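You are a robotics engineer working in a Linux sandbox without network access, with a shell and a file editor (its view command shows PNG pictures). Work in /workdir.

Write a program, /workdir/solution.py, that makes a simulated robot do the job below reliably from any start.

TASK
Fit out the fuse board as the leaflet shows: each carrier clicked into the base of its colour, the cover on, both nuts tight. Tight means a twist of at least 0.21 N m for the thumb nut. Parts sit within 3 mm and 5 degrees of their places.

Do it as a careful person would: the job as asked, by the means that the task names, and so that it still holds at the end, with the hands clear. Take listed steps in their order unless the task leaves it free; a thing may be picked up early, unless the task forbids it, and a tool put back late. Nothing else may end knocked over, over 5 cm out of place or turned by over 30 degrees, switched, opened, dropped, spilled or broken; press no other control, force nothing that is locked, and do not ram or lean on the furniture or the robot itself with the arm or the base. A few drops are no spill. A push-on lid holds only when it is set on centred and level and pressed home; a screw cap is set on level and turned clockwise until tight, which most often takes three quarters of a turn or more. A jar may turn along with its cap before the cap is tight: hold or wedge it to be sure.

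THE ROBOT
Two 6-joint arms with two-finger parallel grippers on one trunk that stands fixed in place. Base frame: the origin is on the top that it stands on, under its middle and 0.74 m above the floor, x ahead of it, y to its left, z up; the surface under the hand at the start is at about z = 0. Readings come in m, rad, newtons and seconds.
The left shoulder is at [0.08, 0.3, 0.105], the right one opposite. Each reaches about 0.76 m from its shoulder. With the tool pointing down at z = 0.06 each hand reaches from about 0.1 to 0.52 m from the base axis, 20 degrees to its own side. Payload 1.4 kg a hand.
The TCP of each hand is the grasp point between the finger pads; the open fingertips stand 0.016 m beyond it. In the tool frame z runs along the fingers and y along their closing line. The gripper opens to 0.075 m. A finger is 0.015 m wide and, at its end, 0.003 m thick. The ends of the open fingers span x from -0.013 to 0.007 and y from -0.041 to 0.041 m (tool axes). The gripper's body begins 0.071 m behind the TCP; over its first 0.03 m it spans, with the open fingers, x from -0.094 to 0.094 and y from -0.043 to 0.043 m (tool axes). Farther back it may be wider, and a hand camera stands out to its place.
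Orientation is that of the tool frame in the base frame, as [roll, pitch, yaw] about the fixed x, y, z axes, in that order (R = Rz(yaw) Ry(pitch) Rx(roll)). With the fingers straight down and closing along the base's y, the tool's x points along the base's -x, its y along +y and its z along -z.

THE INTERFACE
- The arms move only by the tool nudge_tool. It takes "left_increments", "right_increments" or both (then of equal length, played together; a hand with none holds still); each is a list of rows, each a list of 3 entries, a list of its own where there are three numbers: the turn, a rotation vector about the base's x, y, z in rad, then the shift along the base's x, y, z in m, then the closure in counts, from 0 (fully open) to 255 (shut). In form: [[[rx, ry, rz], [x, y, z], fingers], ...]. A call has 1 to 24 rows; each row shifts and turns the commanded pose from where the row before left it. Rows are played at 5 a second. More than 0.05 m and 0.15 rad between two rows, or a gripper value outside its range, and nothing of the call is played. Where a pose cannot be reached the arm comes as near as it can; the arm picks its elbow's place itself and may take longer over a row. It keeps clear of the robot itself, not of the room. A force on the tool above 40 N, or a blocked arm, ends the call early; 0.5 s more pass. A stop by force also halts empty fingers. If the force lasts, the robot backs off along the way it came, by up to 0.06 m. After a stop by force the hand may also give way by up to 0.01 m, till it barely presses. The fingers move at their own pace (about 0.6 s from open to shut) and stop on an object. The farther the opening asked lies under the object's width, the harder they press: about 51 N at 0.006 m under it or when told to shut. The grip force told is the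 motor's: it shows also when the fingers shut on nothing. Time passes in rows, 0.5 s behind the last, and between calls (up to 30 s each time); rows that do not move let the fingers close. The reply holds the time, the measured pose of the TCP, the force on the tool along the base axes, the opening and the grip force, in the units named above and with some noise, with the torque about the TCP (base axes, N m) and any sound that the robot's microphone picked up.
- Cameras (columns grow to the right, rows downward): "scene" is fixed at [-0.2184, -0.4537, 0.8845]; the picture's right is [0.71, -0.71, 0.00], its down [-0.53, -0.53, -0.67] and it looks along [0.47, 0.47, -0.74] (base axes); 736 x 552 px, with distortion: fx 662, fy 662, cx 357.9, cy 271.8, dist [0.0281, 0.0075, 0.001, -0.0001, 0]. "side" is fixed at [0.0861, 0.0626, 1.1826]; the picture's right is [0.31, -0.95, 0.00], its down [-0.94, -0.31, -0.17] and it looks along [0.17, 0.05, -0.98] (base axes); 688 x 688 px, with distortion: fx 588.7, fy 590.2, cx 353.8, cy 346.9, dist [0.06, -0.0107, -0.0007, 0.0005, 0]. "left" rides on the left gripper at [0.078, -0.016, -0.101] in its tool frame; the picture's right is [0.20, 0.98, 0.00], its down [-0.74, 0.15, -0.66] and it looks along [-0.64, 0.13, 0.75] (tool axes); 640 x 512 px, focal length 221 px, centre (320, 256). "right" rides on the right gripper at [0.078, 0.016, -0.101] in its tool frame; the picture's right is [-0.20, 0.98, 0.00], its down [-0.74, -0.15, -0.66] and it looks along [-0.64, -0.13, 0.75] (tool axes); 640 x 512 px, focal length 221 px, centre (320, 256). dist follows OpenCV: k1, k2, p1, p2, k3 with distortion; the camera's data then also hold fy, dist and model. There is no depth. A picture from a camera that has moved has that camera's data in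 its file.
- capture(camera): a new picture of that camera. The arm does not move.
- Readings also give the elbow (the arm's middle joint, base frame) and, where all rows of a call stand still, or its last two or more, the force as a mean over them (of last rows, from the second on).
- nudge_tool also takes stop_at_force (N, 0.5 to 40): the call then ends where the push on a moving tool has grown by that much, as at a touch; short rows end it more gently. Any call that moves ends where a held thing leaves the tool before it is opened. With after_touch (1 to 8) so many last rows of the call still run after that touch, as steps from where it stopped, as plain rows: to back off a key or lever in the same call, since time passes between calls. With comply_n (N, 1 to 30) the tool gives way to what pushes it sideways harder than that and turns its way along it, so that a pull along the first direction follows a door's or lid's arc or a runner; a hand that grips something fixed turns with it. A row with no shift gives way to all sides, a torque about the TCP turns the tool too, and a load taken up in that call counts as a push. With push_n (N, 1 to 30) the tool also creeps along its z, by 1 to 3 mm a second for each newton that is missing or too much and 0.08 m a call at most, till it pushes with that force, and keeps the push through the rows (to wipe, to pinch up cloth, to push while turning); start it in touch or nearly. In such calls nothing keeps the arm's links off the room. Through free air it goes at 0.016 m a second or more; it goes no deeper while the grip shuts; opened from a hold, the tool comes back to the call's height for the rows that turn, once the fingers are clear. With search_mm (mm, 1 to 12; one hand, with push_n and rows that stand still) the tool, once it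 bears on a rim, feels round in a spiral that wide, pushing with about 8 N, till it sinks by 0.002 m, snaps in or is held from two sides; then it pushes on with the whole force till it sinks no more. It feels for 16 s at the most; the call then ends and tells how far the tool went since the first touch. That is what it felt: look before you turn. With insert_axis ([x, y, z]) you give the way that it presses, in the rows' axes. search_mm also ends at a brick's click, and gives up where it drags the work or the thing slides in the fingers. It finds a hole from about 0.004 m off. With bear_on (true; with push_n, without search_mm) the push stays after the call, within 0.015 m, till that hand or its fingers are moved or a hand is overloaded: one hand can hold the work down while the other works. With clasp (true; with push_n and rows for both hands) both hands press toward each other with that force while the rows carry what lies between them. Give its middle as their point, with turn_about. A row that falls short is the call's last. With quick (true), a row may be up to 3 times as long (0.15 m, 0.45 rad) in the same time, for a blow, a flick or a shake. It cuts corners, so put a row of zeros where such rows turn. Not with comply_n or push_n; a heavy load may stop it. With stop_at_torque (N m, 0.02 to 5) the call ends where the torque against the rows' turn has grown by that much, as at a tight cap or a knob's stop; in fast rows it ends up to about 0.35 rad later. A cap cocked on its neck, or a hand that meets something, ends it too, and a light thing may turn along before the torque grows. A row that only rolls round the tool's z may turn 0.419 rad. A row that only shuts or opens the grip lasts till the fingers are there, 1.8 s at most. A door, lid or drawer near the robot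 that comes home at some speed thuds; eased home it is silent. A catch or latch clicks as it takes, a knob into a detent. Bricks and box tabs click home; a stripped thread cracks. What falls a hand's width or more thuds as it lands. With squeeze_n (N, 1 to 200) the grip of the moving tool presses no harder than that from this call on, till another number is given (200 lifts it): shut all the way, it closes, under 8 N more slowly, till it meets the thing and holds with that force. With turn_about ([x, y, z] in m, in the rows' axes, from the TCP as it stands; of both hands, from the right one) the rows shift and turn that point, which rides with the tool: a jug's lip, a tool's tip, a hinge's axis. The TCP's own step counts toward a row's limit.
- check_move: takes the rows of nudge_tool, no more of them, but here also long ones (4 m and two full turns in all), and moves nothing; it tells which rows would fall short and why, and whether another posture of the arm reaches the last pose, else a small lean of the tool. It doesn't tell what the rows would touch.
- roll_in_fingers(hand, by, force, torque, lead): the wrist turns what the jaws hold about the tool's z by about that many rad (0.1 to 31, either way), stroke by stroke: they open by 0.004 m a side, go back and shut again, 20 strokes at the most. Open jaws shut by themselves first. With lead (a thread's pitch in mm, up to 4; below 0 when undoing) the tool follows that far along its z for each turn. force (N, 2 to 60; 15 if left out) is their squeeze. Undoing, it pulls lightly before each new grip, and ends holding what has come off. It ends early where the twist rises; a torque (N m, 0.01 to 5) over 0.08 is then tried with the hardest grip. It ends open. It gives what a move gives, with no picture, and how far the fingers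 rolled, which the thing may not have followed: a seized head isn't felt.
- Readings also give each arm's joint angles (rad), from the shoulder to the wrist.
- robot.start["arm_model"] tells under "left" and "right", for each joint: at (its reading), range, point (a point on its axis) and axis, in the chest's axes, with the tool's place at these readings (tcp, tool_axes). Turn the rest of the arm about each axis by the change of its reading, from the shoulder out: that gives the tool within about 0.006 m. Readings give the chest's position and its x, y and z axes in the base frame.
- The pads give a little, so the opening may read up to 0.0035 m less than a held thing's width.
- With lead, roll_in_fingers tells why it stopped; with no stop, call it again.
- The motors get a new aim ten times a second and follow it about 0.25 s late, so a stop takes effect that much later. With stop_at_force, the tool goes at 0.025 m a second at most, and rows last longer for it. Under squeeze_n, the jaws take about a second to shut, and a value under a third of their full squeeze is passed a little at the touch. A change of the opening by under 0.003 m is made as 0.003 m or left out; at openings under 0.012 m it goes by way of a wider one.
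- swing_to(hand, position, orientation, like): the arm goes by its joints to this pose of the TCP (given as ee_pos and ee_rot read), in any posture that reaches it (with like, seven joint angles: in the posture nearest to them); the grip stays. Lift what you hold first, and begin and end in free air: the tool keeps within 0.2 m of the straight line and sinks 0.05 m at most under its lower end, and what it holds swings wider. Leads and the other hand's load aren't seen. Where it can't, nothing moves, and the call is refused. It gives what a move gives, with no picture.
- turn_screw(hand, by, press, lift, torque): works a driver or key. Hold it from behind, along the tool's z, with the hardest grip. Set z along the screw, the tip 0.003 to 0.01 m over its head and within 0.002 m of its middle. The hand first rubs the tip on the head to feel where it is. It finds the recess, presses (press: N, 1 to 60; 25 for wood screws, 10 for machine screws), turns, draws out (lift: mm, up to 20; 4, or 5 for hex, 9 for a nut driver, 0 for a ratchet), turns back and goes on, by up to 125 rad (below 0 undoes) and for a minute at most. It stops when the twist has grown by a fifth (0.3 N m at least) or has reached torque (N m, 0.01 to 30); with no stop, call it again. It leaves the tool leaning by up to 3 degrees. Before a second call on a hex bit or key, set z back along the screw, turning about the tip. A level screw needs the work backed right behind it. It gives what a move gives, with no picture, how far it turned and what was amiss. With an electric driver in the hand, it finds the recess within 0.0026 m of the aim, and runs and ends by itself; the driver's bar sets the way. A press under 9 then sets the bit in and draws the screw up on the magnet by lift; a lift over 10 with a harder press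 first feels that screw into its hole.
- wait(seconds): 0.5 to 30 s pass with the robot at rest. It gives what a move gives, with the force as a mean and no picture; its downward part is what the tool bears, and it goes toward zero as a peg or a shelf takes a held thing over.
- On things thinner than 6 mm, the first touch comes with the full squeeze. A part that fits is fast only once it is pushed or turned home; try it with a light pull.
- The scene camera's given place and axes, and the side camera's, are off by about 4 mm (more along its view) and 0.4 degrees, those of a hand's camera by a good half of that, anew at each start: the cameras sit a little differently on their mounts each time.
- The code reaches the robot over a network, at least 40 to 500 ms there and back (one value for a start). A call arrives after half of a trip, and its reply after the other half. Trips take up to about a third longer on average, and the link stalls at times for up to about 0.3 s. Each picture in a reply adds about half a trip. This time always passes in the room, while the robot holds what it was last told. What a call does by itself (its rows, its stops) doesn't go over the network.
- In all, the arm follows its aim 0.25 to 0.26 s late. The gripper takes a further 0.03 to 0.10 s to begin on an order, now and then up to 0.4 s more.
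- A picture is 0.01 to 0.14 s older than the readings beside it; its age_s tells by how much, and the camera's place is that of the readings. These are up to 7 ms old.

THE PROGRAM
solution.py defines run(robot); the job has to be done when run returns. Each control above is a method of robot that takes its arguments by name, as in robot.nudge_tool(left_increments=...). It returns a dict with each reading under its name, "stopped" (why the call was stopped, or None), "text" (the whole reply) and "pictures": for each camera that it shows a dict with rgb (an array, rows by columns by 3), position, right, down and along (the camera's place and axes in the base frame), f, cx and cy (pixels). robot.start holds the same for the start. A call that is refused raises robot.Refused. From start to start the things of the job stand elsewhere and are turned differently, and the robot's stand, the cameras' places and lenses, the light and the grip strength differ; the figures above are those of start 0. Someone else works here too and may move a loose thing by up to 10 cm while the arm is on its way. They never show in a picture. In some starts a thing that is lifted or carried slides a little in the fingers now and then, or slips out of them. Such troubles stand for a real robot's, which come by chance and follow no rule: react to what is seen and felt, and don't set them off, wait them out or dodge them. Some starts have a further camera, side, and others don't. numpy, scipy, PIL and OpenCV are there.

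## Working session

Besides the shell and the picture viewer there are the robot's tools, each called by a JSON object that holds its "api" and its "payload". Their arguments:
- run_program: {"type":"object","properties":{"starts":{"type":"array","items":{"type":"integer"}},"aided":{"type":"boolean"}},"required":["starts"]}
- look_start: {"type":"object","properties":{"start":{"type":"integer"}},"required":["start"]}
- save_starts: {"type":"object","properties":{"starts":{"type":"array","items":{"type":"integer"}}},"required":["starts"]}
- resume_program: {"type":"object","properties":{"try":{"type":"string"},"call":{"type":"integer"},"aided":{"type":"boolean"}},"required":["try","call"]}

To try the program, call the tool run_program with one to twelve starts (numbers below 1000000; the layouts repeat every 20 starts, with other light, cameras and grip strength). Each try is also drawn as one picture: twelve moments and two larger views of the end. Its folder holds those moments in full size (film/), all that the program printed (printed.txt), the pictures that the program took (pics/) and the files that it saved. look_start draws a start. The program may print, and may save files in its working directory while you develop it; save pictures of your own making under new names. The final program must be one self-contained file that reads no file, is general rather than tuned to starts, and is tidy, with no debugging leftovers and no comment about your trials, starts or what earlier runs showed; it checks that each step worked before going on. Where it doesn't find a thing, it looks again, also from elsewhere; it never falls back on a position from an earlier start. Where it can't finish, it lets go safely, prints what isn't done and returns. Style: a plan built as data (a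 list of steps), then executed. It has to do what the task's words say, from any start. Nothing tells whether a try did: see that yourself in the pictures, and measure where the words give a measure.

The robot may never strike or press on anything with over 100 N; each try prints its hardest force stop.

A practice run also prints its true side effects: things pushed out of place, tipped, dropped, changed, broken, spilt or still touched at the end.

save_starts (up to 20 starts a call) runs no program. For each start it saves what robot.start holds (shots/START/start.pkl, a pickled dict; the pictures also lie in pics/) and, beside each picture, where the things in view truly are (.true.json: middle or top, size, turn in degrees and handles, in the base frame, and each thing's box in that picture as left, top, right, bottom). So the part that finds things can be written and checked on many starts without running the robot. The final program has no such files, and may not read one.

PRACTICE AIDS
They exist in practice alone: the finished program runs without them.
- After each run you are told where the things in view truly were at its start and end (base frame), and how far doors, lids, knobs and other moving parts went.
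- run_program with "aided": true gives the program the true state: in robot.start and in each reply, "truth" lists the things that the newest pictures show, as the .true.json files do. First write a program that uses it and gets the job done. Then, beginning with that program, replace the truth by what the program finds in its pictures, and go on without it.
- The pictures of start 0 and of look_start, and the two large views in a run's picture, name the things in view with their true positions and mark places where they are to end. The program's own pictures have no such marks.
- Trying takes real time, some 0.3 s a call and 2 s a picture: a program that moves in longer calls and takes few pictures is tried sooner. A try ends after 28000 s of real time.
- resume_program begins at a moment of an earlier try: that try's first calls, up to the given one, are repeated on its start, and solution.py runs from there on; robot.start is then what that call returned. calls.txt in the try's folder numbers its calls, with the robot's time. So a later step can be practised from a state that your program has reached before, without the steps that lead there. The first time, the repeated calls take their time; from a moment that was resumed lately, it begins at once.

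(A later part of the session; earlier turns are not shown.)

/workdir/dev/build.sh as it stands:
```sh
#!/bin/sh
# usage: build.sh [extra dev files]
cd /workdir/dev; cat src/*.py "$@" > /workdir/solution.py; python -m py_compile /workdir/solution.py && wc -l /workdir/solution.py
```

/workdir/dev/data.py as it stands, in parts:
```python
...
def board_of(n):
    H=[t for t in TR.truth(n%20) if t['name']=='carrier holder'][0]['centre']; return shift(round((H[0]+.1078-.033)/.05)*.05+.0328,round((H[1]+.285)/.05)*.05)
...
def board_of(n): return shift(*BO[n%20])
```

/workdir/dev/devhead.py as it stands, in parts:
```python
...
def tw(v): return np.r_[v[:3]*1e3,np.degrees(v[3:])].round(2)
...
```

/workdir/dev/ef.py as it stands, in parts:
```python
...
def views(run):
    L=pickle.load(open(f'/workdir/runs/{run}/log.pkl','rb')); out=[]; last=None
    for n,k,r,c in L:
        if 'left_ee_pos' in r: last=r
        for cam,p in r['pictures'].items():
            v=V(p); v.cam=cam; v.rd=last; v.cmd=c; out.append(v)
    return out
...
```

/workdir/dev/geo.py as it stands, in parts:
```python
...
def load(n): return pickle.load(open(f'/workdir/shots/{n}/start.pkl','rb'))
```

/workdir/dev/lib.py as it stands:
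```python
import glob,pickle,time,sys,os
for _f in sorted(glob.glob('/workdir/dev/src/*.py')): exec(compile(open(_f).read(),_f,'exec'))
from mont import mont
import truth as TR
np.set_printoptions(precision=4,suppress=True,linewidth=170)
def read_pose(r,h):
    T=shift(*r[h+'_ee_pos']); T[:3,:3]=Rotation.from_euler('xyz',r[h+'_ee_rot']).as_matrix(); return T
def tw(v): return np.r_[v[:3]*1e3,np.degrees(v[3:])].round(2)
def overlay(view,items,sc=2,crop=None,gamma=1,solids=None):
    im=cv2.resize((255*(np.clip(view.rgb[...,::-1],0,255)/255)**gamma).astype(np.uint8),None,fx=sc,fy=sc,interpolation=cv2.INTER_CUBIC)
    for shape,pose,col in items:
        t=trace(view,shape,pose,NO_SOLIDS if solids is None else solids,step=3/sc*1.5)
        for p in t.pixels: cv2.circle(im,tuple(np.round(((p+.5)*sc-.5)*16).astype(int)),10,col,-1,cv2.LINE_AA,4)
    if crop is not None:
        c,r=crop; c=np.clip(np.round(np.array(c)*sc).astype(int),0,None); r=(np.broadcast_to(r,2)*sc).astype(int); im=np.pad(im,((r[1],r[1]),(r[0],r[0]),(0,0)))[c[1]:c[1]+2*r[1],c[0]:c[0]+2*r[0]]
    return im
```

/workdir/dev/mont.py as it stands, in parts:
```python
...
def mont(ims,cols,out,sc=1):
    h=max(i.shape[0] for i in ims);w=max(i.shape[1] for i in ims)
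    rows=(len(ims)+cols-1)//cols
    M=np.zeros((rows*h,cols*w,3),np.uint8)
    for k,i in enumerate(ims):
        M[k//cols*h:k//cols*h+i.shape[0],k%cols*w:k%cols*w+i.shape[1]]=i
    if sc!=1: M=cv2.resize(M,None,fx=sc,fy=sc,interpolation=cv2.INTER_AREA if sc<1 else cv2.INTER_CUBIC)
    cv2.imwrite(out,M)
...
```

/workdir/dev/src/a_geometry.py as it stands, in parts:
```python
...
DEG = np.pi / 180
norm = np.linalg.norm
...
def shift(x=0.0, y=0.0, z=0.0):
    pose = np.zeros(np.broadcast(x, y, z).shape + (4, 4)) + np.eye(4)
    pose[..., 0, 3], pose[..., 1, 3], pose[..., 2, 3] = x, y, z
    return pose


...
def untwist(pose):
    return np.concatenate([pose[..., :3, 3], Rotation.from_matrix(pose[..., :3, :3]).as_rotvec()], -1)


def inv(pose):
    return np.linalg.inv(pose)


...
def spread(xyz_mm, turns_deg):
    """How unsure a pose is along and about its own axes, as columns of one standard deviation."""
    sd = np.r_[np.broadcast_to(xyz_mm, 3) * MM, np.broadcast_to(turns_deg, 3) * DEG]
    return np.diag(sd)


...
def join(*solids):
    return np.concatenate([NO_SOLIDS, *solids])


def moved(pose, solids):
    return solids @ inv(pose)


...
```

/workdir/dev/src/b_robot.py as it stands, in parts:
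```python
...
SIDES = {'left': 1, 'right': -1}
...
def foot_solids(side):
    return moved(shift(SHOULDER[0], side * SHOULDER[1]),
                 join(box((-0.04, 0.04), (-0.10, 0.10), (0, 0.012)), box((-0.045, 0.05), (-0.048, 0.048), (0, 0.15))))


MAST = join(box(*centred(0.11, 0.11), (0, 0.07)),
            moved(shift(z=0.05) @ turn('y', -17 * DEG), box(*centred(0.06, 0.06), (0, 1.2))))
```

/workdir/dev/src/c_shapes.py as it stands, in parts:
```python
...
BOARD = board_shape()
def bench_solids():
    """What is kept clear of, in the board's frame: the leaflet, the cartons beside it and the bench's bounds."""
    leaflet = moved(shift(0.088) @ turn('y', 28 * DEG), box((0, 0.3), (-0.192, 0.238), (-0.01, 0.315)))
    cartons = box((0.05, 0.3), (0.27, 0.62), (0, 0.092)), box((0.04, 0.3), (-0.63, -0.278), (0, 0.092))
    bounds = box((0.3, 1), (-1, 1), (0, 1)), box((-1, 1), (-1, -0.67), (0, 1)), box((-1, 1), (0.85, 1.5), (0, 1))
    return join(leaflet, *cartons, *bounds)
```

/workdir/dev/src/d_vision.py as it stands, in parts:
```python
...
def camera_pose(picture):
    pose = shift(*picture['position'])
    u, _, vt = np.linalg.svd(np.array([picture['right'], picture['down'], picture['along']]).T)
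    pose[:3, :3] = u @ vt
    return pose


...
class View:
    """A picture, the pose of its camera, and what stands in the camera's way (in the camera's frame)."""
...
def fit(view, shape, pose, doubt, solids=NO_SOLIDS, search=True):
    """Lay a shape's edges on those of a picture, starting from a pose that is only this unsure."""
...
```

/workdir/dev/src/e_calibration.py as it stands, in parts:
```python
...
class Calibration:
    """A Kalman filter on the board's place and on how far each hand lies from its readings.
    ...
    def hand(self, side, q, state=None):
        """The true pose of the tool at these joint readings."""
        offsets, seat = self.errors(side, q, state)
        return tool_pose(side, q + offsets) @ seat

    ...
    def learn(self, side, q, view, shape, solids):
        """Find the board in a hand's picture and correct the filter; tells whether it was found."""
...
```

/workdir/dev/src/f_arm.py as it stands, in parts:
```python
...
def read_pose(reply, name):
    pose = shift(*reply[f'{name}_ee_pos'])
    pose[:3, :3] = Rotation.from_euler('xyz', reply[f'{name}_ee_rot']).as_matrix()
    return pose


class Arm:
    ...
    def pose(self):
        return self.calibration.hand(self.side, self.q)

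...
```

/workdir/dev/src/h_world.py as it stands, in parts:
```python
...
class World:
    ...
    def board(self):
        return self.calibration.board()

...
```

{"api": "run_program", "payload": {"starts": [100,102,103,105,106,107,108,110,113,115], "aided": true}}

```text
start 100: the program ran to its end; ended at 118 s after 73 calls; force stops 0; side effects: none; picture: runs/009_start100/film.png
truly, at the start (base frame, m): fuse base middle [0.328, 0.2, 0.012], turned -174.0 degrees; fuse base middle [0.317, 0.031, 0.012], turned 106.0 degrees; fuse base middle [0.258, 0.14, 0.012], turned 115.0 degrees; fuse base middle [0.465, 0.286, 0.012], turned 13.0 degrees; fuse base middle [0.227, 0.194, 0.012], turned 94.0 degrees; fuse base middle [0.263, 0.279, 0.012], turned 80.0 degrees; fuse cover middle [0.346, 0.507, 0.032], turned 164.0 degrees; fuse carrier middle [0.189, -0.115, 0.011], turned 2.0 degrees; fuse carrier middle [0.313, -0.052, 0.011], turned -38.0 degrees; fuse carrier middle [0.225, -0.043, 0.011], turned 3.0 degrees; fuse carrier middle [0.184, 0.104, 0.011], turned 55.0 degrees; fuse carrier middle [0.354, -0.403, 0.011], turned 87.0 degrees; fuse carrier middle [0.139, -0.042, 0.011], turned -41.0 degrees; thumb nut middle [0.191, -0.318, 0.008], turned 20.0 degrees; thumb nut middle [0.121, -0.183, 0.008], turned 101.0 degrees; carrier holder middle [0.375, -0.235, 0.01], turned -90.0 degrees
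truly, at the end (base frame, m): fuse base middle [0.328, 0.2, 0.012], turned -174.0 degrees; fuse base middle [0.317, 0.031, 0.012], turned 106.0 degrees; fuse base middle [0.258, 0.14, 0.012], turned 115.0 degrees; fuse base middle [0.465, 0.286, 0.012], turned 13.0 degrees; fuse base middle [0.227, 0.194, 0.012], turned 94.0 degrees; fuse base middle [0.263, 0.279, 0.012], turned 80.0 degrees; fuse cover middle [0.346, 0.507, 0.032], turned 164.0 degrees; fuse carrier middle [0.189, -0.115, 0.011], turned 2.0 degrees; fuse carrier middle [0.313, -0.052, 0.011], turned -38.0 degrees; fuse carrier middle [0.225, -0.043, 0.011], turned 3.0 degrees; fuse carrier middle [0.184, 0.104, 0.011], turned 55.0 degrees; fuse carrier middle [0.354, -0.403, 0.011], turned 87.0 degrees; fuse carrier middle [0.139, -0.042, 0.011], turned -41.0 degrees; thumb nut middle [0.191, -0.318, 0.008], turned 20.0 degrees; thumb nut middle [0.121, -0.183, 0.008], turned 101.0 degrees; carrier holder middle [0.375, -0.235, 0.01], turned -90.0 degrees
board [0.4864 0.0535] 0.5221125772388426 39.8 [True, True, True, True, True, True]
board [0.4864 0.0535] 0.5221125772388426 102.5 xxxxxx....................
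end 117.2 30

start 102: the program ran to its end; ended at 116 s after 72 calls; force stops 0; side effects: none; picture: runs/009_start102/film.png
truly, at the start (base frame, m): fuse base middle [0.277, -0.061, 0.012], turned -12.0 degrees; fuse base middle [0.304, 0.41, 0.012], turned -81.0 degrees; fuse base middle [0.18, 0.158, 0.012], turned -61.0 degrees; fuse base middle [0.25, 0.0, 0.012], turned -86.0 degrees; fuse base middle [0.363, 0.174, 0.012], turned -121.0 degrees; fuse base middle [0.098, 0.013, 0.012], turned -43.0 degrees; fuse cover middle [0.305, 0.279, 0.032], turned -3.0 degrees; fuse carrier middle [0.234, -0.141, 0.011], turned 68.0 degrees; fuse carrier middle [0.268, -0.535, 0.011], turned -5.0 degrees; fuse carrier middle [0.348, -0.527, 0.011], turned -85.0 degrees; fuse carrier middle [0.164, -0.078, 0.011], turned -35.0 degrees; fuse carrier middle [0.173, -0.276, 0.011], turned -157.0 degrees; fuse carrier middle [0.193, -0.467, 0.011], turned -53.0 degrees; thumb nut middle [0.203, -0.211, 0.008], turned -160.0 degrees; thumb nut middle [0.357, -0.461, 0.008], turned -178.0 degrees; carrier holder middle [0.325, -0.335, 0.01], turned -90.0 degrees
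truly, at the end (base frame, m): fuse base middle [0.277, -0.061, 0.012], turned -12.0 degrees; fuse base middle [0.304, 0.41, 0.012], turned -81.0 degrees; fuse base middle [0.18, 0.158, 0.012], turned -61.0 degrees; fuse base middle [0.25, 0.0, 0.012], turned -86.0 degrees; fuse base middle [0.363, 0.174, 0.012], turned -121.0 degrees; fuse base middle [0.098, 0.013, 0.012], turned -43.0 degrees; fuse cover middle [0.305, 0.279, 0.032], turned -3.0 degrees; fuse carrier middle [0.234, -0.141, 0.011], turned 68.0 degrees; fuse carrier middle [0.268, -0.535, 0.011], turned -5.0 degrees; fuse carrier middle [0.348, -0.527, 0.011], turned -85.0 degrees; fuse carrier middle [0.164, -0.078, 0.011], turned -35.0 degrees; fuse carrier middle [0.173, -0.276, 0.011], turned -157.0 degrees; fuse carrier middle [0.193, -0.467, 0.011], turned -53.0 degrees; thumb nut middle [0.203, -0.211, 0.008], turned -160.0 degrees; thumb nut middle [0.357, -0.461, 0.008], turned -178.0 degrees; carrier holder middle [0.325, -0.335, 0.01], turned -90.0 degrees
board [ 0.4316 -0.0592] -1.687015377701729 40.2 [True, True, True, True, True, True]
board [ 0.4316 -0.0592] -1.687015377701729 96.8 xxxxxx....................
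end 115.4 30

start 103: the program ran to its end; ended at 142 s after 73 calls; force stops 0; side effects: none; picture: runs/009_start103/film.png
truly, at the start (base frame, m): fuse base middle [0.419, 0.16, 0.012], turned 153.0 degrees; fuse base middle [0.205, 0.129, 0.012], turned 19.0 degrees; fuse base middle [0.267, -0.118, 0.012], turned -77.0 degrees; fuse base middle [0.484, 0.197, 0.012], turned 64.0 degrees; fuse base middle [0.233, 0.047, 0.012], turned 94.0 degrees; fuse base middle [0.487, 0.126, 0.012], turned 59.0 degrees; fuse cover middle [0.358, 0.285, 0.032], turned 3.0 degrees; fuse carrier middle [0.298, -0.185, 0.011], turned 6.0 degrees; fuse carrier middle [0.167, -0.444, 0.011], turned 20.0 degrees; fuse carrier middle [0.273, -0.273, 0.011], turned -6.0 degrees; fuse carrier middle [0.321, -0.56, 0.011], turned 164.0 degrees; fuse carrier middle [0.414, -0.555, 0.011], turned 99.0 degrees; fuse carrier middle [0.348, -0.279, 0.019], turned 177.0 degrees; thumb nut middle [0.186, -0.273, 0.008], turned 150.0 degrees; thumb nut middle [0.162, -0.375, 0.008], turned -122.0 degrees; carrier holder middle [0.375, -0.385, 0.01], turned -90.0 degrees
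truly, at the end (base frame, m): fuse base middle [0.419, 0.16, 0.012], turned 153.0 degrees; fuse base middle [0.205, 0.129, 0.012], turned 19.0 degrees; fuse base middle [0.267, -0.118, 0.012], turned -77.0 degrees; fuse base middle [0.484, 0.197, 0.012], turned 64.0 degrees; fuse base middle [0.233, 0.047, 0.012], turned 94.0 degrees; fuse base middle [0.487, 0.126, 0.012], turned 59.0 degrees; fuse cover middle [0.358, 0.285, 0.032], turned 3.0 degrees; fuse carrier middle [0.298, -0.185, 0.011], turned 6.0 degrees; fuse carrier middle [0.167, -0.444, 0.011], turned 20.0 degrees; fuse carrier middle [0.273, -0.273, 0.011], turned -6.0 degrees; fuse carrier middle [0.321, -0.56, 0.011], turned 164.0 degrees; fuse carrier middle [0.414, -0.555, 0.011], turned 99.0 degrees; fuse carrier middle [0.348, -0.279, 0.019], turned 177.0 degrees; thumb nut middle [0.186, -0.273, 0.008], turned 150.0 degrees; thumb nut middle [0.162, -0.375, 0.008], turned -122.0 degrees; carrier holder middle [0.375, -0.385, 0.01], turned -90.0 degrees
board [ 0.4848 -0.1119] -1.5645702680635638 46.5 [True, True, True, True, True, True]
board [ 0.4848 -0.1119] -1.5645702680635638 118.2 xxxxxx....................
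end 141.0 30

start 105: the program ran to its end; ended at 119 s after 72 calls; force stops 0; side effects: none; picture: runs/009_start105/film.png
truly, at the start (base frame, m): fuse base middle [0.198, 0.159, 0.012], turned 173.0 degrees; fuse base middle [0.121, 0.034, 0.012], turned 171.0 degrees; fuse base middle [0.134, 0.133, 0.012], turned 69.0 degrees; fuse base middle [0.185, 0.044, 0.012], turned -130.0 degrees; fuse base middle [0.268, 0.347, 0.012], turned -85.0 degrees; fuse base middle [0.273, 0.066, 0.012], turned 105.0 degrees; fuse cover middle [0.277, 0.429, 0.032], turned -176.0 degrees; fuse carrier middle [0.391, -0.19, 0.015], turned -92.0 degrees; fuse carrier middle [0.258, -0.472, 0.011], turned -166.0 degrees; fuse carrier middle [0.411, -0.425, 0.011], turned 11.0 degrees; fuse carrier middle [0.208, -0.163, 0.011], turned 150.0 degrees; fuse carrier middle [0.256, -0.09, 0.011], turned -19.0 degrees; fuse carrier middle [0.173, -0.045, 0.011], turned 65.0 degrees; thumb nut middle [0.179, -0.229, 0.008], turned 24.0 degrees; thumb nut middle [0.219, -0.411, 0.008], turned -85.0 degrees; carrier holder middle [0.325, -0.285, 0.01], turned -90.0 degrees
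truly, at the end (base frame, m): fuse base middle [0.198, 0.159, 0.012], turned 173.0 degrees; fuse base middle [0.121, 0.034, 0.012], turned 171.0 degrees; fuse base middle [0.134, 0.133, 0.012], turned 69.0 degrees; fuse base middle [0.185, 0.044, 0.012], turned -130.0 degrees; fuse base middle [0.268, 0.347, 0.012], turned -85.0 degrees; fuse base middle [0.273, 0.066, 0.012], turned 105.0 degrees; fuse cover middle [0.277, 0.429, 0.032], turned -176.0 degrees; fuse carrier middle [0.391, -0.19, 0.015], turned -92.0 degrees; fuse carrier middle [0.258, -0.472, 0.011], turned -166.0 degrees; fuse carrier middle [0.411, -0.425, 0.011], turned 11.0 degrees; fuse carrier middle [0.208, -0.163, 0.011], turned 150.0 degrees; fuse carrier middle [0.256, -0.09, 0.011], turned -19.0 degrees; fuse carrier middle [0.173, -0.045, 0.011], turned 65.0 degrees; thumb nut middle [0.179, -0.229, 0.008], turned 24.0 degrees; thumb nut middle [0.219, -0.411, 0.008], turned -85.0 degrees; carrier holder middle [0.325, -0.285, 0.01], turned -90.0 degrees
board [0.4247 0.0041] 1.4027141673442354 41.7 [True, True, True, True, True, True]
board [0.4247 0.0041] 1.4027141673442354 100.7 xxxxxx...................
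end 119.0 29

start 106: the program ran to its end; ended at 114 s after 72 calls; force stops 0; side effects: none; picture: runs/009_start106/film.png
truly, at the start (base frame, m): fuse base middle [0.335, 0.061, 0.012], turned -172.0 degrees; fuse base middle [0.399, 0.428, 0.012], turned 78.0 degrees; fuse base middle [0.539, 0.189, 0.012], turned 133.0 degrees; fuse base middle [0.373, 0.213, 0.012], turned 25.0 degrees; fuse base middle [0.255, -0.019, 0.012], turned -137.0 degrees; fuse base middle [0.345, -0.026, 0.012], turned 72.0 degrees; fuse cover middle [0.395, 0.32, 0.032], turned 0.0 degrees; fuse carrier middle [0.214, -0.375, 0.011], turned -4.0 degrees; fuse carrier middle [0.472, -0.53, 0.011], turned -96.0 degrees; fuse carrier middle [0.292, -0.453, 0.011], turned -19.0 degrees; fuse carrier middle [0.28, -0.535, 0.011], turned -119.0 degrees; fuse carrier middle [0.265, -0.199, 0.011], turned -79.0 degrees; fuse carrier middle [0.549, -0.247, 0.014], turned -96.0 degrees; thumb nut middle [0.531, -0.394, 0.008], turned 89.0 degrees; thumb nut middle [0.293, -0.305, 0.008], turned -30.0 degrees; carrier holder middle [0.425, -0.335, 0.01], turned -90.0 degrees
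truly, at the end (base frame, m): fuse base middle [0.335, 0.061, 0.012], turned -172.0 degrees; fuse base middle [0.399, 0.428, 0.012], turned 78.0 degrees; fuse base middle [0.539, 0.189, 0.012], turned 133.0 degrees; fuse base middle [0.373, 0.213, 0.012], turned 25.0 degrees; fuse base middle [0.255, -0.019, 0.012], turned -137.0 degrees; fuse base middle [0.345, -0.026, 0.012], turned 72.0 degrees; fuse cover middle [0.395, 0.32, 0.032], turned 0.0 degrees; fuse carrier middle [0.214, -0.375, 0.011], turned -4.0 degrees; fuse carrier middle [0.472, -0.53, 0.011], turned -96.0 degrees; fuse carrier middle [0.292, -0.453, 0.011], turned -19.0 degrees; fuse carrier middle [0.28, -0.535, 0.011], turned -119.0 degrees; fuse carrier middle [0.265, -0.199, 0.011], turned -79.0 degrees; fuse carrier middle [0.549, -0.247, 0.014], turned -96.0 degrees; thumb nut middle [0.531, -0.394, 0.008], turned 89.0 degrees; thumb nut middle [0.293, -0.305, 0.008], turned -30.0 degrees; carrier holder middle [0.425, -0.335, 0.01], turned -90.0 degrees
board [ 0.5289 -0.0518] -0.4440150513270307 40.5 [True, True, True, True, True, True]
board [ 0.5289 -0.0518] -0.4440150513270307 99.1 xxxxxx....................
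end 113.8 30

start 107: the program ran to its end; ended at 113 s after 72 calls; force stops 0; side effects: none; picture: runs/009_start107/film.png
truly, at the start (base frame, m): fuse base middle [0.354, 0.238, 0.012], turned -119.0 degrees; fuse base middle [0.339, -0.01, 0.012], turned 103.0 degrees; fuse base middle [0.559, 0.16, 0.012], turned -30.0 degrees; fuse base middle [0.192, -0.054, 0.012], turned 112.0 degrees; fuse base middle [0.368, 0.099, 0.012], turned -146.0 degrees; fuse base middle [0.125, 0.174, 0.012], turned 92.0 degrees; fuse cover middle [0.47, 0.304, 0.032], turned -87.0 degrees; fuse carrier middle [0.378, -0.076, 0.011], turned -7.0 degrees; fuse carrier middle [0.259, -0.213, 0.011], turned -79.0 degrees; fuse carrier middle [0.563, -0.269, 0.011], turned -53.0 degrees; fuse carrier middle [0.45, -0.289, 0.026], turned -21.0 degrees; fuse carrier middle [0.207, -0.351, 0.011], turned -43.0 degrees; fuse carrier middle [0.527, -0.402, 0.011], turned 16.0 degrees; thumb nut middle [0.368, -0.475, 0.008], turned -77.0 degrees; thumb nut middle [0.298, -0.373, 0.008], turned -3.0 degrees; carrier holder middle [0.41, -0.353, 0.01], turned -86.0 degrees
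truly, at the end (base frame, m): fuse base middle [0.354, 0.238, 0.012], turned -119.0 degrees; fuse base middle [0.339, -0.01, 0.012], turned 103.0 degrees; fuse base middle [0.559, 0.16, 0.012], turned -30.0 degrees; fuse base middle [0.192, -0.054, 0.012], turned 112.0 degrees; fuse base middle [0.368, 0.099, 0.012], turned -146.0 degrees; fuse base middle [0.125, 0.174, 0.012], turned 92.0 degrees; fuse cover middle [0.47, 0.304, 0.032], turned -87.0 degrees; fuse carrier middle [0.378, -0.076, 0.011], turned -7.0 degrees; fuse carrier middle [0.259, -0.213, 0.011], turned -79.0 degrees; fuse carrier middle [0.563, -0.269, 0.011], turned -53.0 degrees; fuse carrier middle [0.45, -0.289, 0.026], turned -21.0 degrees; fuse carrier middle [0.207, -0.351, 0.011], turned -43.0 degrees; fuse carrier middle [0.527, -0.402, 0.011], turned 16.0 degrees; thumb nut middle [0.368, -0.475, 0.008], turned -77.0 degrees; thumb nut middle [0.298, -0.373, 0.008], turned -3.0 degrees; carrier holder middle [0.41, -0.353, 0.01], turned -86.0 degrees
board [ 0.5421 -0.0567] -1.0918014727165346 38.2 [True, True, True, True, True, True]
board [ 0.5421 -0.0567] -1.0918014727165346 93.2 xxxxxx....................
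end 112.2 30

start 108: the program ran to its end; ended at 149 s after 73 calls; force stops 0; side effects: none; picture: runs/009_start108/film.png
truly, at the start (base frame, m): fuse base middle [0.401, 0.379, 0.012], turned 154.0 degrees; fuse base middle [0.178, 0.271, 0.012], turned -49.0 degrees; fuse base middle [0.342, 0.121, 0.012], turned 8.0 degrees; fuse base middle [0.504, 0.343, 0.012], turned 3.0 degrees; fuse base middle [0.339, 0.285, 0.012], turned -169.0 degrees; fuse base middle [0.29, 0.197, 0.012], turned 64.0 degrees; fuse cover middle [0.36, 0.542, 0.032], turned -36.0 degrees; fuse carrier middle [0.22, -0.159, 0.011], turned 47.0 degrees; fuse carrier middle [0.308, -0.207, 0.011], turned -20.0 degrees; fuse carrier middle [0.317, 0.037, 0.011], turned -32.0 degrees; fuse carrier middle [0.526, -0.3, 0.011], turned -116.0 degrees; fuse carrier middle [0.191, 0.053, 0.011], turned 148.0 degrees; fuse carrier middle [0.529, -0.172, 0.011], turned -20.0 degrees; thumb nut middle [0.462, -0.322, 0.008], turned -75.0 degrees; thumb nut middle [0.334, -0.031, 0.008], turned 115.0 degrees; carrier holder middle [0.425, -0.185, 0.01], turned -90.0 degrees
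truly, at the end (base frame, m): fuse base middle [0.401, 0.379, 0.012], turned 154.0 degrees; fuse base middle [0.178, 0.271, 0.012], turned -49.0 degrees; fuse base middle [0.342, 0.121, 0.012], turned 8.0 degrees; fuse base middle [0.504, 0.343, 0.012], turned 3.0 degrees; fuse base middle [0.339, 0.285, 0.012], turned -169.0 degrees; fuse base middle [0.29, 0.197, 0.012], turned 64.0 degrees; fuse cover middle [0.36, 0.542, 0.032], turned -36.0 degrees; fuse carrier middle [0.22, -0.159, 0.011], turned 47.0 degrees; fuse carrier middle [0.308, -0.207, 0.011], turned -20.0 degrees; fuse carrier middle [0.317, 0.037, 0.011], turned -32.0 degrees; fuse carrier middle [0.526, -0.3, 0.011], turned -116.0 degrees; fuse carrier middle [0.191, 0.053, 0.011], turned 148.0 degrees; fuse carrier middle [0.529, -0.172, 0.011], turned -20.0 degrees; thumb nut middle [0.462, -0.322, 0.008], turned -75.0 degrees; thumb nut middle [0.334, -0.031, 0.008], turned 115.0 degrees; carrier holder middle [0.425, -0.185, 0.01], turned -90.0 degrees
board [0.537  0.0958] -0.25891019652151936 44.7 [True, True, True, True, True, True]
board [0.537  0.0958] -0.25891019652151936 122.3 xxxxxx....................
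end 147.8 30

start 110: the program ran to its end; ended at 118 s after 73 calls; force stops 0; side effects: none; picture: runs/009_start110/film.png
truly, at the start (base frame, m): fuse base middle [0.435, 0.27, 0.012], turned 151.0 degrees; fuse base middle [0.379, 0.194, 0.012], turned 30.0 degrees; fuse base middle [0.386, 0.497, 0.012], turned 72.0 degrees; fuse base middle [0.287, 0.185, 0.012], turned 161.0 degrees; fuse base middle [0.182, 0.262, 0.012], turned 112.0 degrees; fuse base middle [0.363, 0.055, 0.012], turned -42.0 degrees; fuse cover middle [0.397, 0.369, 0.032], turned -1.0 degrees; fuse carrier middle [0.508, -0.458, 0.011], turned -169.0 degrees; fuse carrier middle [0.532, -0.379, 0.011], turned -140.0 degrees; fuse carrier middle [0.35, -0.177, 0.011], turned -68.0 degrees; fuse carrier middle [0.338, -0.388, 0.011], turned 76.0 degrees; fuse carrier middle [0.274, 0.087, 0.011], turned 48.0 degrees; fuse carrier middle [0.232, -0.219, 0.011], turned -46.0 degrees; thumb nut middle [0.641, -0.227, 0.008], turned 170.0 degrees; thumb nut middle [0.403, -0.501, 0.008], turned -157.0 degrees; carrier holder middle [0.425, -0.285, 0.01], turned -90.0 degrees
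truly, at the end (base frame, m): fuse base middle [0.435, 0.27, 0.012], turned 151.0 degrees; fuse base middle [0.379, 0.194, 0.012], turned 30.0 degrees; fuse base middle [0.386, 0.497, 0.012], turned 72.0 degrees; fuse base middle [0.287, 0.185, 0.012], turned 161.0 degrees; fuse base middle [0.182, 0.262, 0.012], turned 112.0 degrees; fuse base middle [0.363, 0.055, 0.012], turned -42.0 degrees; fuse cover middle [0.397, 0.369, 0.032], turned -1.0 degrees; fuse carrier middle [0.508, -0.458, 0.011], turned -169.0 degrees; fuse carrier middle [0.532, -0.379, 0.011], turned -140.0 degrees; fuse carrier middle [0.35, -0.177, 0.011], turned -68.0 degrees; fuse carrier middle [0.338, -0.388, 0.011], turned 76.0 degrees; fuse carrier middle [0.274, 0.087, 0.011], turned 48.0 degrees; fuse carrier middle [0.232, -0.219, 0.011], turned -46.0 degrees; thumb nut middle [0.641, -0.227, 0.008], turned 170.0 degrees; thumb nut middle [0.403, -0.501, 0.008], turned -157.0 degrees; carrier holder middle [0.425, -0.285, 0.01], turned -90.0 degrees
board [ 0.5381 -0.0165] -2.6672852274386742 39.2 [True, True, True, True, True, True]
board [ 0.5381 -0.0165] -2.6672852274386742 96.8 xxxxxx....................
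end 117.8 30

start 113: the program ran to its end; ended at 114 s after 72 calls; force stops 0; side effects: none; picture: runs/009_start113/film.png
truly, at the start (base frame, m): fuse base middle [0.297, -0.052, 0.012], turned 80.0 degrees; fuse base middle [0.237, 0.361, 0.012], turned -103.0 degrees; fuse base middle [0.4, 0.154, 0.012], turned -111.0 degrees; fuse base middle [0.518, 0.111, 0.012], turned 112.0 degrees; fuse base middle [0.2, 0.023, 0.012], turned -171.0 degrees; fuse base middle [0.489, 0.17, 0.012], turned -108.0 degrees; fuse cover middle [0.315, 0.266, 0.032], turned -4.0 degrees; fuse carrier middle [0.211, -0.107, 0.011], turned 53.0 degrees; fuse carrier middle [0.444, -0.311, 0.011], turned 107.0 degrees; fuse carrier middle [0.246, -0.58, 0.011], turned 55.0 degrees; fuse carrier middle [0.259, -0.332, 0.011], turned -15.0 degrees; fuse carrier middle [0.539, -0.329, 0.011], turned -25.0 degrees; fuse carrier middle [0.317, -0.592, 0.011], turned -93.0 degrees; thumb nut middle [0.218, -0.441, 0.008], turned -162.0 degrees; thumb nut middle [0.308, -0.254, 0.008], turned -78.0 degrees; carrier holder middle [0.411, -0.403, 0.01], turned -91.0 degrees
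truly, at the end (base frame, m): fuse base middle [0.297, -0.052, 0.012], turned 80.0 degrees; fuse base middle [0.237, 0.361, 0.012], turned -103.0 degrees; fuse base middle [0.4, 0.154, 0.012], turned -111.0 degrees; fuse base middle [0.518, 0.111, 0.012], turned 112.0 degrees; fuse base middle [0.2, 0.023, 0.012], turned -171.0 degrees; fuse base middle [0.489, 0.17, 0.012], turned -108.0 degrees; fuse cover middle [0.315, 0.266, 0.032], turned -4.0 degrees; fuse carrier middle [0.211, -0.107, 0.011], turned 53.0 degrees; fuse carrier middle [0.444, -0.311, 0.011], turned 107.0 degrees; fuse carrier middle [0.246, -0.58, 0.011], turned 55.0 degrees; fuse carrier middle [0.259, -0.332, 0.011], turned -15.0 degrees; fuse carrier middle [0.539, -0.329, 0.011], turned -25.0 degrees; fuse carrier middle [0.317, -0.592, 0.011], turned -93.0 degrees; thumb nut middle [0.218, -0.441, 0.008], turned -162.0 degrees; thumb nut middle [0.308, -0.254, 0.008], turned -78.0 degrees; carrier holder middle [0.411, -0.403, 0.01], turned -91.0 degrees
board [ 0.5051 -0.082 ] 2.233791628045937 41.1 [True, True, True, True, True, True]
board [ 0.5051 -0.082 ] 2.233791628045937 98.0 xxxxxx....................
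end 113.8 30

start 115: the program ran to its end; ended at 116 s after 72 calls; force stops 0; side effects: none; picture: runs/009_start115/film.png
truly, at the start (base frame, m): fuse base middle [0.412, 0.02, 0.012], turned -23.0 degrees; fuse base middle [0.355, -0.124, 0.012], turned -121.0 degrees; fuse base middle [0.379, -0.069, 0.012], turned 96.0 degrees; fuse base middle [0.269, -0.195, 0.012], turned 50.0 degrees; fuse base middle [0.297, -0.069, 0.012], turned 177.0 degrees; fuse base middle [0.443, 0.087, 0.012], turned -103.0 degrees; fuse cover middle [0.207, 0.112, 0.032], turned 171.0 degrees; fuse carrier middle [0.53, -0.513, 0.011], turned -6.0 degrees; fuse carrier middle [0.285, -0.26, 0.011], turned -178.0 degrees; fuse carrier middle [0.323, -0.42, 0.011], turned -11.0 degrees; fuse carrier middle [0.509, -0.666, 0.011], turned -12.0 degrees; fuse carrier middle [0.355, -0.216, 0.011], turned -26.0 degrees; fuse carrier middle [0.249, -0.363, 0.011], turned -174.0 degrees; thumb nut middle [0.365, -0.643, 0.008], turned 9.0 degrees; thumb nut middle [0.388, -0.366, 0.008], turned -26.0 degrees; carrier holder middle [0.425, -0.535, 0.01], turned -90.0 degrees
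truly, at the end (base frame, m): fuse base middle [0.412, 0.02, 0.012], turned -23.0 degrees; fuse base middle [0.355, -0.124, 0.012], turned -121.0 degrees; fuse base middle [0.379, -0.069, 0.012], turned 96.0 degrees; fuse base middle [0.269, -0.195, 0.012], turned 50.0 degrees; fuse base middle [0.297, -0.069, 0.012], turned 177.0 degrees; fuse base middle [0.443, 0.087, 0.012], turned -103.0 degrees; fuse cover middle [0.16, 0.085, 0.032], turned 171.0 degrees; fuse carrier middle [0.53, -0.513, 0.011], turned -6.0 degrees; fuse carrier middle [0.285, -0.26, 0.011], turned -178.0 degrees; fuse carrier middle [0.323, -0.42, 0.011], turned -11.0 degrees; fuse carrier middle [0.509, -0.666, 0.011], turned -12.0 degrees; fuse carrier middle [0.355, -0.216, 0.011], turned -26.0 degrees; fuse carrier middle [0.249, -0.363, 0.011], turned -174.0 degrees; thumb nut middle [0.365, -0.643, 0.008], turned 9.0 degrees; thumb nut middle [0.388, -0.366, 0.008], turned -26.0 degrees; carrier holder middle [0.425, -0.535, 0.01], turned -90.0 degrees
board [ 0.533  -0.2436] 1.046564980106605 38.3 [True, True, True, True, True, True]
board [ 0.533  -0.2436] 1.046564980106605 96.4 xxxxxx....................
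end 115.6 30
```

```bash
cd /workdir/dev; ls ../runs/009_start100 ../runs/009_start100/pics | head -20
cat > sv.py <<'E'
exec(open('data.py').read())
import json
def runviews(d,replay=True):
    n=int(d.split('start')[1]); rec,truth=pickle.load(open(d+'/views.pkl','rb')); log=pickle.load(open(d+'/log.pkl','rb'))
    caps=[l[2]['pictures'] for l in log if l[0]=='capture']; files=sorted(f for f in glob.glob(d+'/pics/*.png') if not f.split('/')[-1].startswith('000'))
    st=log[0][2]; C=Calibration(); C.board_guess=rec[0]['board']; out=[]
    assert len(files)==len(caps),(len(files),len(caps))
    for r in rec:
        p=dict(caps[r['n']-1][r['cam']]); p['rgb']=cv2.imread(files[r['n']-1])[...,::-1]; s=SIDES[r['cam']]
        mount=inv(read_pose(st,r['cam']))@camera_pose(st['pictures'][r['cam']])
        v=View(p,C.hand(s,r['q'])@mount,r['own']); scr=join(moved(C.board(),bench_solids()),MAST,foot_solids(1),foot_solids(-1),r['other'])
        before=v.pose; ok=C.learn(s,r['q'],v,BOARD,scr); G=board_of(n)@inv(C.board())
        out.append(dict(p=p,pose=G@v.pose,own=r['own'],screens=moved(G,scr),ok=ok,tag=r['tag'],cam=r['cam'],jump=tw(untwist(inv(before)@v.pose)),board=C.board(),n=n))
    return out
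def mk(r):
    v=View(r['p'],r['pose'],r['own']); v.n=r['n']; v.tag=r['tag']; v.screens=r['screens']; v.ok=r['ok']; return v
def allviews(ns=None):
    for f in sorted(glob.glob('sv_*.pkl')):
        if ns is None or int(f[3:-4]) in ns: yield int(f[3:-4]),[mk(r) for r in pickle.load(open(f,'rb'))]
if __name__=='__main__':
    for d in sorted(glob.glob('../runs/009_*')):
        o=runviews(d); n=o[0]['n']; pickle.dump(o,open(f'sv_{n}.pkl','wb'))
        B=o[-1]['board']; print(n,''.join('.x'[r['ok']] for r in o),tw(untwist(inv(board_of(n))@B))[[0,1,5]],'jumps',[int(norm(r['jump'][:3])) for r in o if r['ok']])
E
python sv.py
```

```text
../runs/009_start100:
calls.txt
film
film.png
log.pkl
pics
printed.txt
solution.py
views.pkl

../runs/009_start100/pics:
000_left.json
000_left.png
000_right.json
000_right.png
000_scene.json
000_scene.png
000_side.json
000_side.png
010_left.json
100 xxxxxx...xxxxxxxxxxxx........x [7.29 6.79 0.88] jumps [4, 2, 3, 10, 2, 3, 3, 1, 2, 0, 4, 0, 6, 2, 0, 0, 1, 2, 1]
102 xxxxxx....xxxxxxxxxxxxx...xxx. [  0.96 -13.58  -2.42] jumps [13, 3, 5, 6, 4, 5, 2, 0, 0, 0, 1, 2, 0, 8, 1, 0, 1, 1, 2, 0, 1, 1]
103 xxxxxx...xxxxxx..xxxxxxx...xxx [ -0.65 -16.25  -2.26] jumps [7, 3, 2, 11, 1, 4, 2, 1, 0, 3, 0, 2, 2, 0, 0, 0, 2, 2, 0, 1, 1, 2]
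105 xxxxxx...xxxxxxxxxxxx......x. [-5.97 13.26  2.29] jumps [8, 1, 5, 6, 1, 4, 3, 1, 1, 0, 4, 0, 3, 1, 0, 1, 1, 3, 1]
106 xxxxxx....xxxxxxxxxxxxx......x [ -3.13 -10.44  -1.67] jumps [5, 2, 5, 5, 1, 2, 1, 0, 1, 0, 2, 2, 6, 0, 0, 1, 1, 1, 0, 1]
107 xxxxxx...xxxxx..xxxxxxx...x..x [ 8.98 -7.82 -0.97] jumps [5, 7, 3, 3, 1, 1, 1, 0, 0, 1, 0, 2, 1, 0, 1, 2, 0, 0, 0, 1]
108 xxxxxx....xxxxx..xxxxxx...x.xx [ 6.82 -6.72 -0.6 ] jumps [3, 2, 4, 5, 4, 2, 4, 0, 3, 0, 3, 2, 1, 2, 2, 0, 1, 1, 1, 1]
110 xxxxxx...xxxxxxxxxxxx......x.. [  4.22 -20.08  -2.5 ] jumps [7, 7, 5, 10, 2, 2, 1, 0, 1, 0, 2, 2, 1, 2, 0, 2, 2, 1, 3]
113 xxxxxx....xxxxx..xxxxxxx...x.. [18.92 17.11  2.35] jumps [1, 1, 4, 13, 7, 4, 2, 0, 2, 0, 1, 2, 1, 0, 1, 1, 2, 1, 1]
115 xxxxxx....xxxxxxx..xxxxx...x.x [1.79 7.84 1.2 ] jumps [5, 2, 2, 2, 2, 1, 1, 0, 0, 0, 1, 0, 0, 3, 0, 1, 2, 1, 1, 0]
```

```bash
cd /workdir/dev; cat > t_v.py <<'E'
exec(open('sv.py').read())
# batch: per view camera pose relative to the board (where well seen), then fit the arm model with the true board
from scipy.optimize import least_squares
for d in sorted(glob.glob('../runs/009_*'))[1::2]:
    n=int(d.split('start')[1]); rec,truth=pickle.load(open(d+'/views.pkl','rb')); o=pickle.load(open(f'sv_{n}.pkl','rb')); st=pickle.load(open(d+'/log.pkl','rb'))[0][2]
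    obs=[]
    for r,s in zip(rec,o):
        if not s['ok']: continue
        v=mk(s); f=fit(v,BOARD,board_of(n),spread(2,.5),v.screens,search=False)
        mount=inv(read_pose(st,r['cam']))@camera_pose(st['pictures'][r['cam']])
        rel=inv(f.pose)@v.pose@inv(mount)   # hand in board frame
        cov=inv(f.weight+np.eye(6))+np.diag([.0007]*3+[.0025]*3)**2
        obs.append((SIDES[r['cam']],r['q'],rel,np.linalg.cholesky(inv(cov)).T))
    for fixed,feet in ((0,0),(1,0),(1,1)):
        C=Calibration(); C.board_guess=board_of(n); pr=C.prior.copy(); keep=np.r_[[True]*3,~C.PASSING,~C.PASSING]
        if fixed: pr[:3]=1e-5
        def res(x):
            s=np.zeros(len(pr)); s[keep]=x[:-6]*pr[keep]; ft=x[-6:].reshape(2,3)*(.01 if feet else 1e-6)
            return np.concatenate([W@untwist(rel@inv(shift(*ft[(1-sd)//2])@C.hand(sd,q,s))@C.board(s)) for sd,q,rel,W in obs]+[x])
        R=least_squares(res,np.zeros(keep.sum()+6),max_nfev=8); x=R.x[:-6]*pr[keep]
        print(n,fixed,feet,'cost %.0f'%(2*R.cost),len(obs)*6,'board',(x[:3]*[1e3,1e3,57.3]).round(1),'zL',(x[3:9]/DEG).round(1),'zR',(x[19:25]/DEG).round(1),(R.x[-6:]*10).round(1) if feet else '')
E
python t_v.py
```

```text
100 xxxxxx...xxxxxxxxxxxx........x [7.29 6.79 0.88] jumps [4, 2, 3, 10, 2, 3, 3, 1, 2, 0, 4, 0, 6, 2, 0, 0, 1, 2, 1]
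102 xxxxxx....xxxxxxxxxxxxx...xxx. [  0.96 -13.58  -2.42] jumps [13, 3, 5, 6, 4, 5, 2, 0, 0, 0, 1, 2, 0, 8, 1, 0, 1, 1, 2, 0, 1, 1]
103 xxxxxx...xxxxxx..xxxxxxx...xxx [ -0.65 -16.25  -2.26] jumps [7, 3, 2, 11, 1, 4, 2, 1, 0, 3, 0, 2, 2, 0, 0, 0, 2, 2, 0, 1, 1, 2]
105 xxxxxx...xxxxxxxxxxxx......x. [-5.97 13.26  2.29] jumps [8, 1, 5, 6, 1, 4, 3, 1, 1, 0, 4, 0, 3, 1, 0, 1, 1, 3, 1]
106 xxxxxx....xxxxxxxxxxxxx......x [ -3.13 -10.44  -1.67] jumps [5, 2, 5, 5, 1, 2, 1, 0, 1, 0, 2, 2, 6, 0, 0, 1, 1, 1, 0, 1]
107 xxxxxx...xxxxx..xxxxxxx...x..x [ 8.98 -7.82 -0.97] jumps [5, 7, 3, 3, 1, 1, 1, 0, 0, 1, 0, 2, 1, 0, 1, 2, 0, 0, 0, 1]
108 xxxxxx....xxxxx..xxxxxx...x.xx [ 6.82 -6.72 -0.6 ] jumps [3, 2, 4, 5, 4, 2, 4, 0, 3, 0, 3, 2, 1, 2, 2, 0, 1, 1, 1, 1]
110 xxxxxx...xxxxxxxxxxxx......x.. [  4.22 -20.08  -2.5 ] jumps [7, 7, 5, 10, 2, 2, 1, 0, 1, 0, 2, 2, 1, 2, 0, 2, 2, 1, 3]
113 xxxxxx....xxxxx..xxxxxxx...x.. [18.92 17.11  2.35] jumps [1, 1, 4, 13, 7, 4, 2, 0, 2, 0, 1, 2, 1, 0, 1, 1, 2, 1, 1]
115 xxxxxx....xxxxxxx..xxxxx...x.x [1.79 7.84 1.2 ] jumps [5, 2, 2, 2, 2, 1, 1, 0, 0, 0, 1, 0, 0, 3, 0, 1, 2, 1, 1, 0]
102 0 0 cost 343 132 board [ -3.5 -14.3  -2.7] zL [-3.2 -0.1 -1.4 -2.6 -2.5  3.5] zR [-2.3  0.  -1.   3.4  1.7  0.3] 
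102 1 0 cost 1437 132 board [-0. -0. -0.] zL [-1.8 -1.  -1.2 -1.5 -2.6  2.8] zR [-0.3  1.2 -1.5  2.3  1.3 -0.2] 
102 1 1 cost 269 132 board [ 0.  0. -0.] zL [-0.4 -0.2 -1.1 -2.8 -2.6  3.5] zR [ 0.2 -0.1 -0.   2.5  1.8  0.2] [-13.9  -6.1  -1.1  13.4   1.    3.1]
105 0 0 cost 377 114 board [-10.   13.5   2.3] zL [ 2.2  0.4  0.9  4.  -0.2  0.2] zR [ 2.4  0.  -1.4  0.1  0.2 -2.8] 
105 1 0 cost 1548 114 board [-0.  0.  0.] zL [ 1.6  3.1 -1.7  3.6 -0.7  1.2] zR [ 0.2 -0.  -1.7  0.5  0.2 -2.6] 
105 1 1 cost 373 114 board [-0. -0.  0.] zL [-0.1  0.4  1.   4.  -0.2  0.2] zR [ 0.   0.1 -1.2 -0.2  0.2 -2.7] [22.   1.3  0.4 -2.2  0.9  2.8]
107 0 0 cost 148 120 board [ 5.3 -8.  -1.1] zL [-1.3 -0.2 -0.3 -2.8 -1.2 -1.7] zR [-1.1  0.1 -0.4 -0.1 -0.1  2.1] 
107 1 0 cost 592 120 board [ 0. -0. -0.] zL [-0.7 -1.2  0.7 -2.9 -1.1 -1.8] zR [-0.1 -0.  -0.3 -0.1 -0.1  2.1] 
107 1 1 cost 143 120 board [ 0.  0. -0.] zL [-0.2 -0.1 -0.6 -2.6 -1.2 -1.7] zR [-0.1 -0.  -0.7  0.4 -0.1  2.1] [-11.7  -0.7  -1.2  -0.5  -0.3  -4.3]
110 0 0 cost 434 114 board [  0.  -20.4  -2.5] zL [-2.3 -0.3 -0.7 -2.9  0.1 -1.9] zR [-2.7 -0.1  0.2  2.6 -0.2  0.7] 
110 1 0 cost 1555 114 board [ 0. -0. -0.] zL [-0.2 -1.9 -0.2 -1.8  0.4 -2. ] zR [-0.5  1.4 -1.5  2.5 -0.6  0.6] 
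110 1 1 cost 378 114 board [-0.  0. -0.] zL [-0.  -0.3 -1.1 -2.7  0.2 -1.9] zR [ 0.  -0.2 -0.1  2.9 -0.4  0.8] [-12.6   2.7  -2.2  13.7  -3.4  -1.6]
115 0 0 cost 202 120 board [-1.2  7.4  1.1] zL [ 1.6  0.3  0.1  2.4  1.7 -0.5] zR [ 1.4 -0.4  0.2 -0.6  1.3  0. ] 
115 1 0 cost 419 120 board [-0.  0.  0.] zL [ 1.2  1.2 -1.1  2.8  1.6 -0.2] zR [ 0.5 -0.3  0.1 -0.6  1.2  0.1] 
115 1 1 cost 199 120 board [-0. -0.  0.] zL [ 0.5  0.4  0.4  2.1  1.7 -0.5] zR [ 0.4 -0.4  0.2 -0.5  1.3  0. ] [11.8  2.4  2.3  0.2  1.2 -0.5]
```

```bash
cd /workdir/dev; sed -i "s/^if __name__=='__main__':/if sys.argv[0]=='sv.py':/" sv.py; cat > t_v.py <<'E'
exec(open('sv.py').read())
ims=[]
for n,vs in allviews((100,102,103,106,107,113)):
    v=[v for v in vs if v.tag=='fuse cover'][0]; ims.append(overlay(v,[],sc=1.25)[:330,80:720])
mont(ims,2,'o.png')
E
python t_v.py
```

```text
(no output)
```

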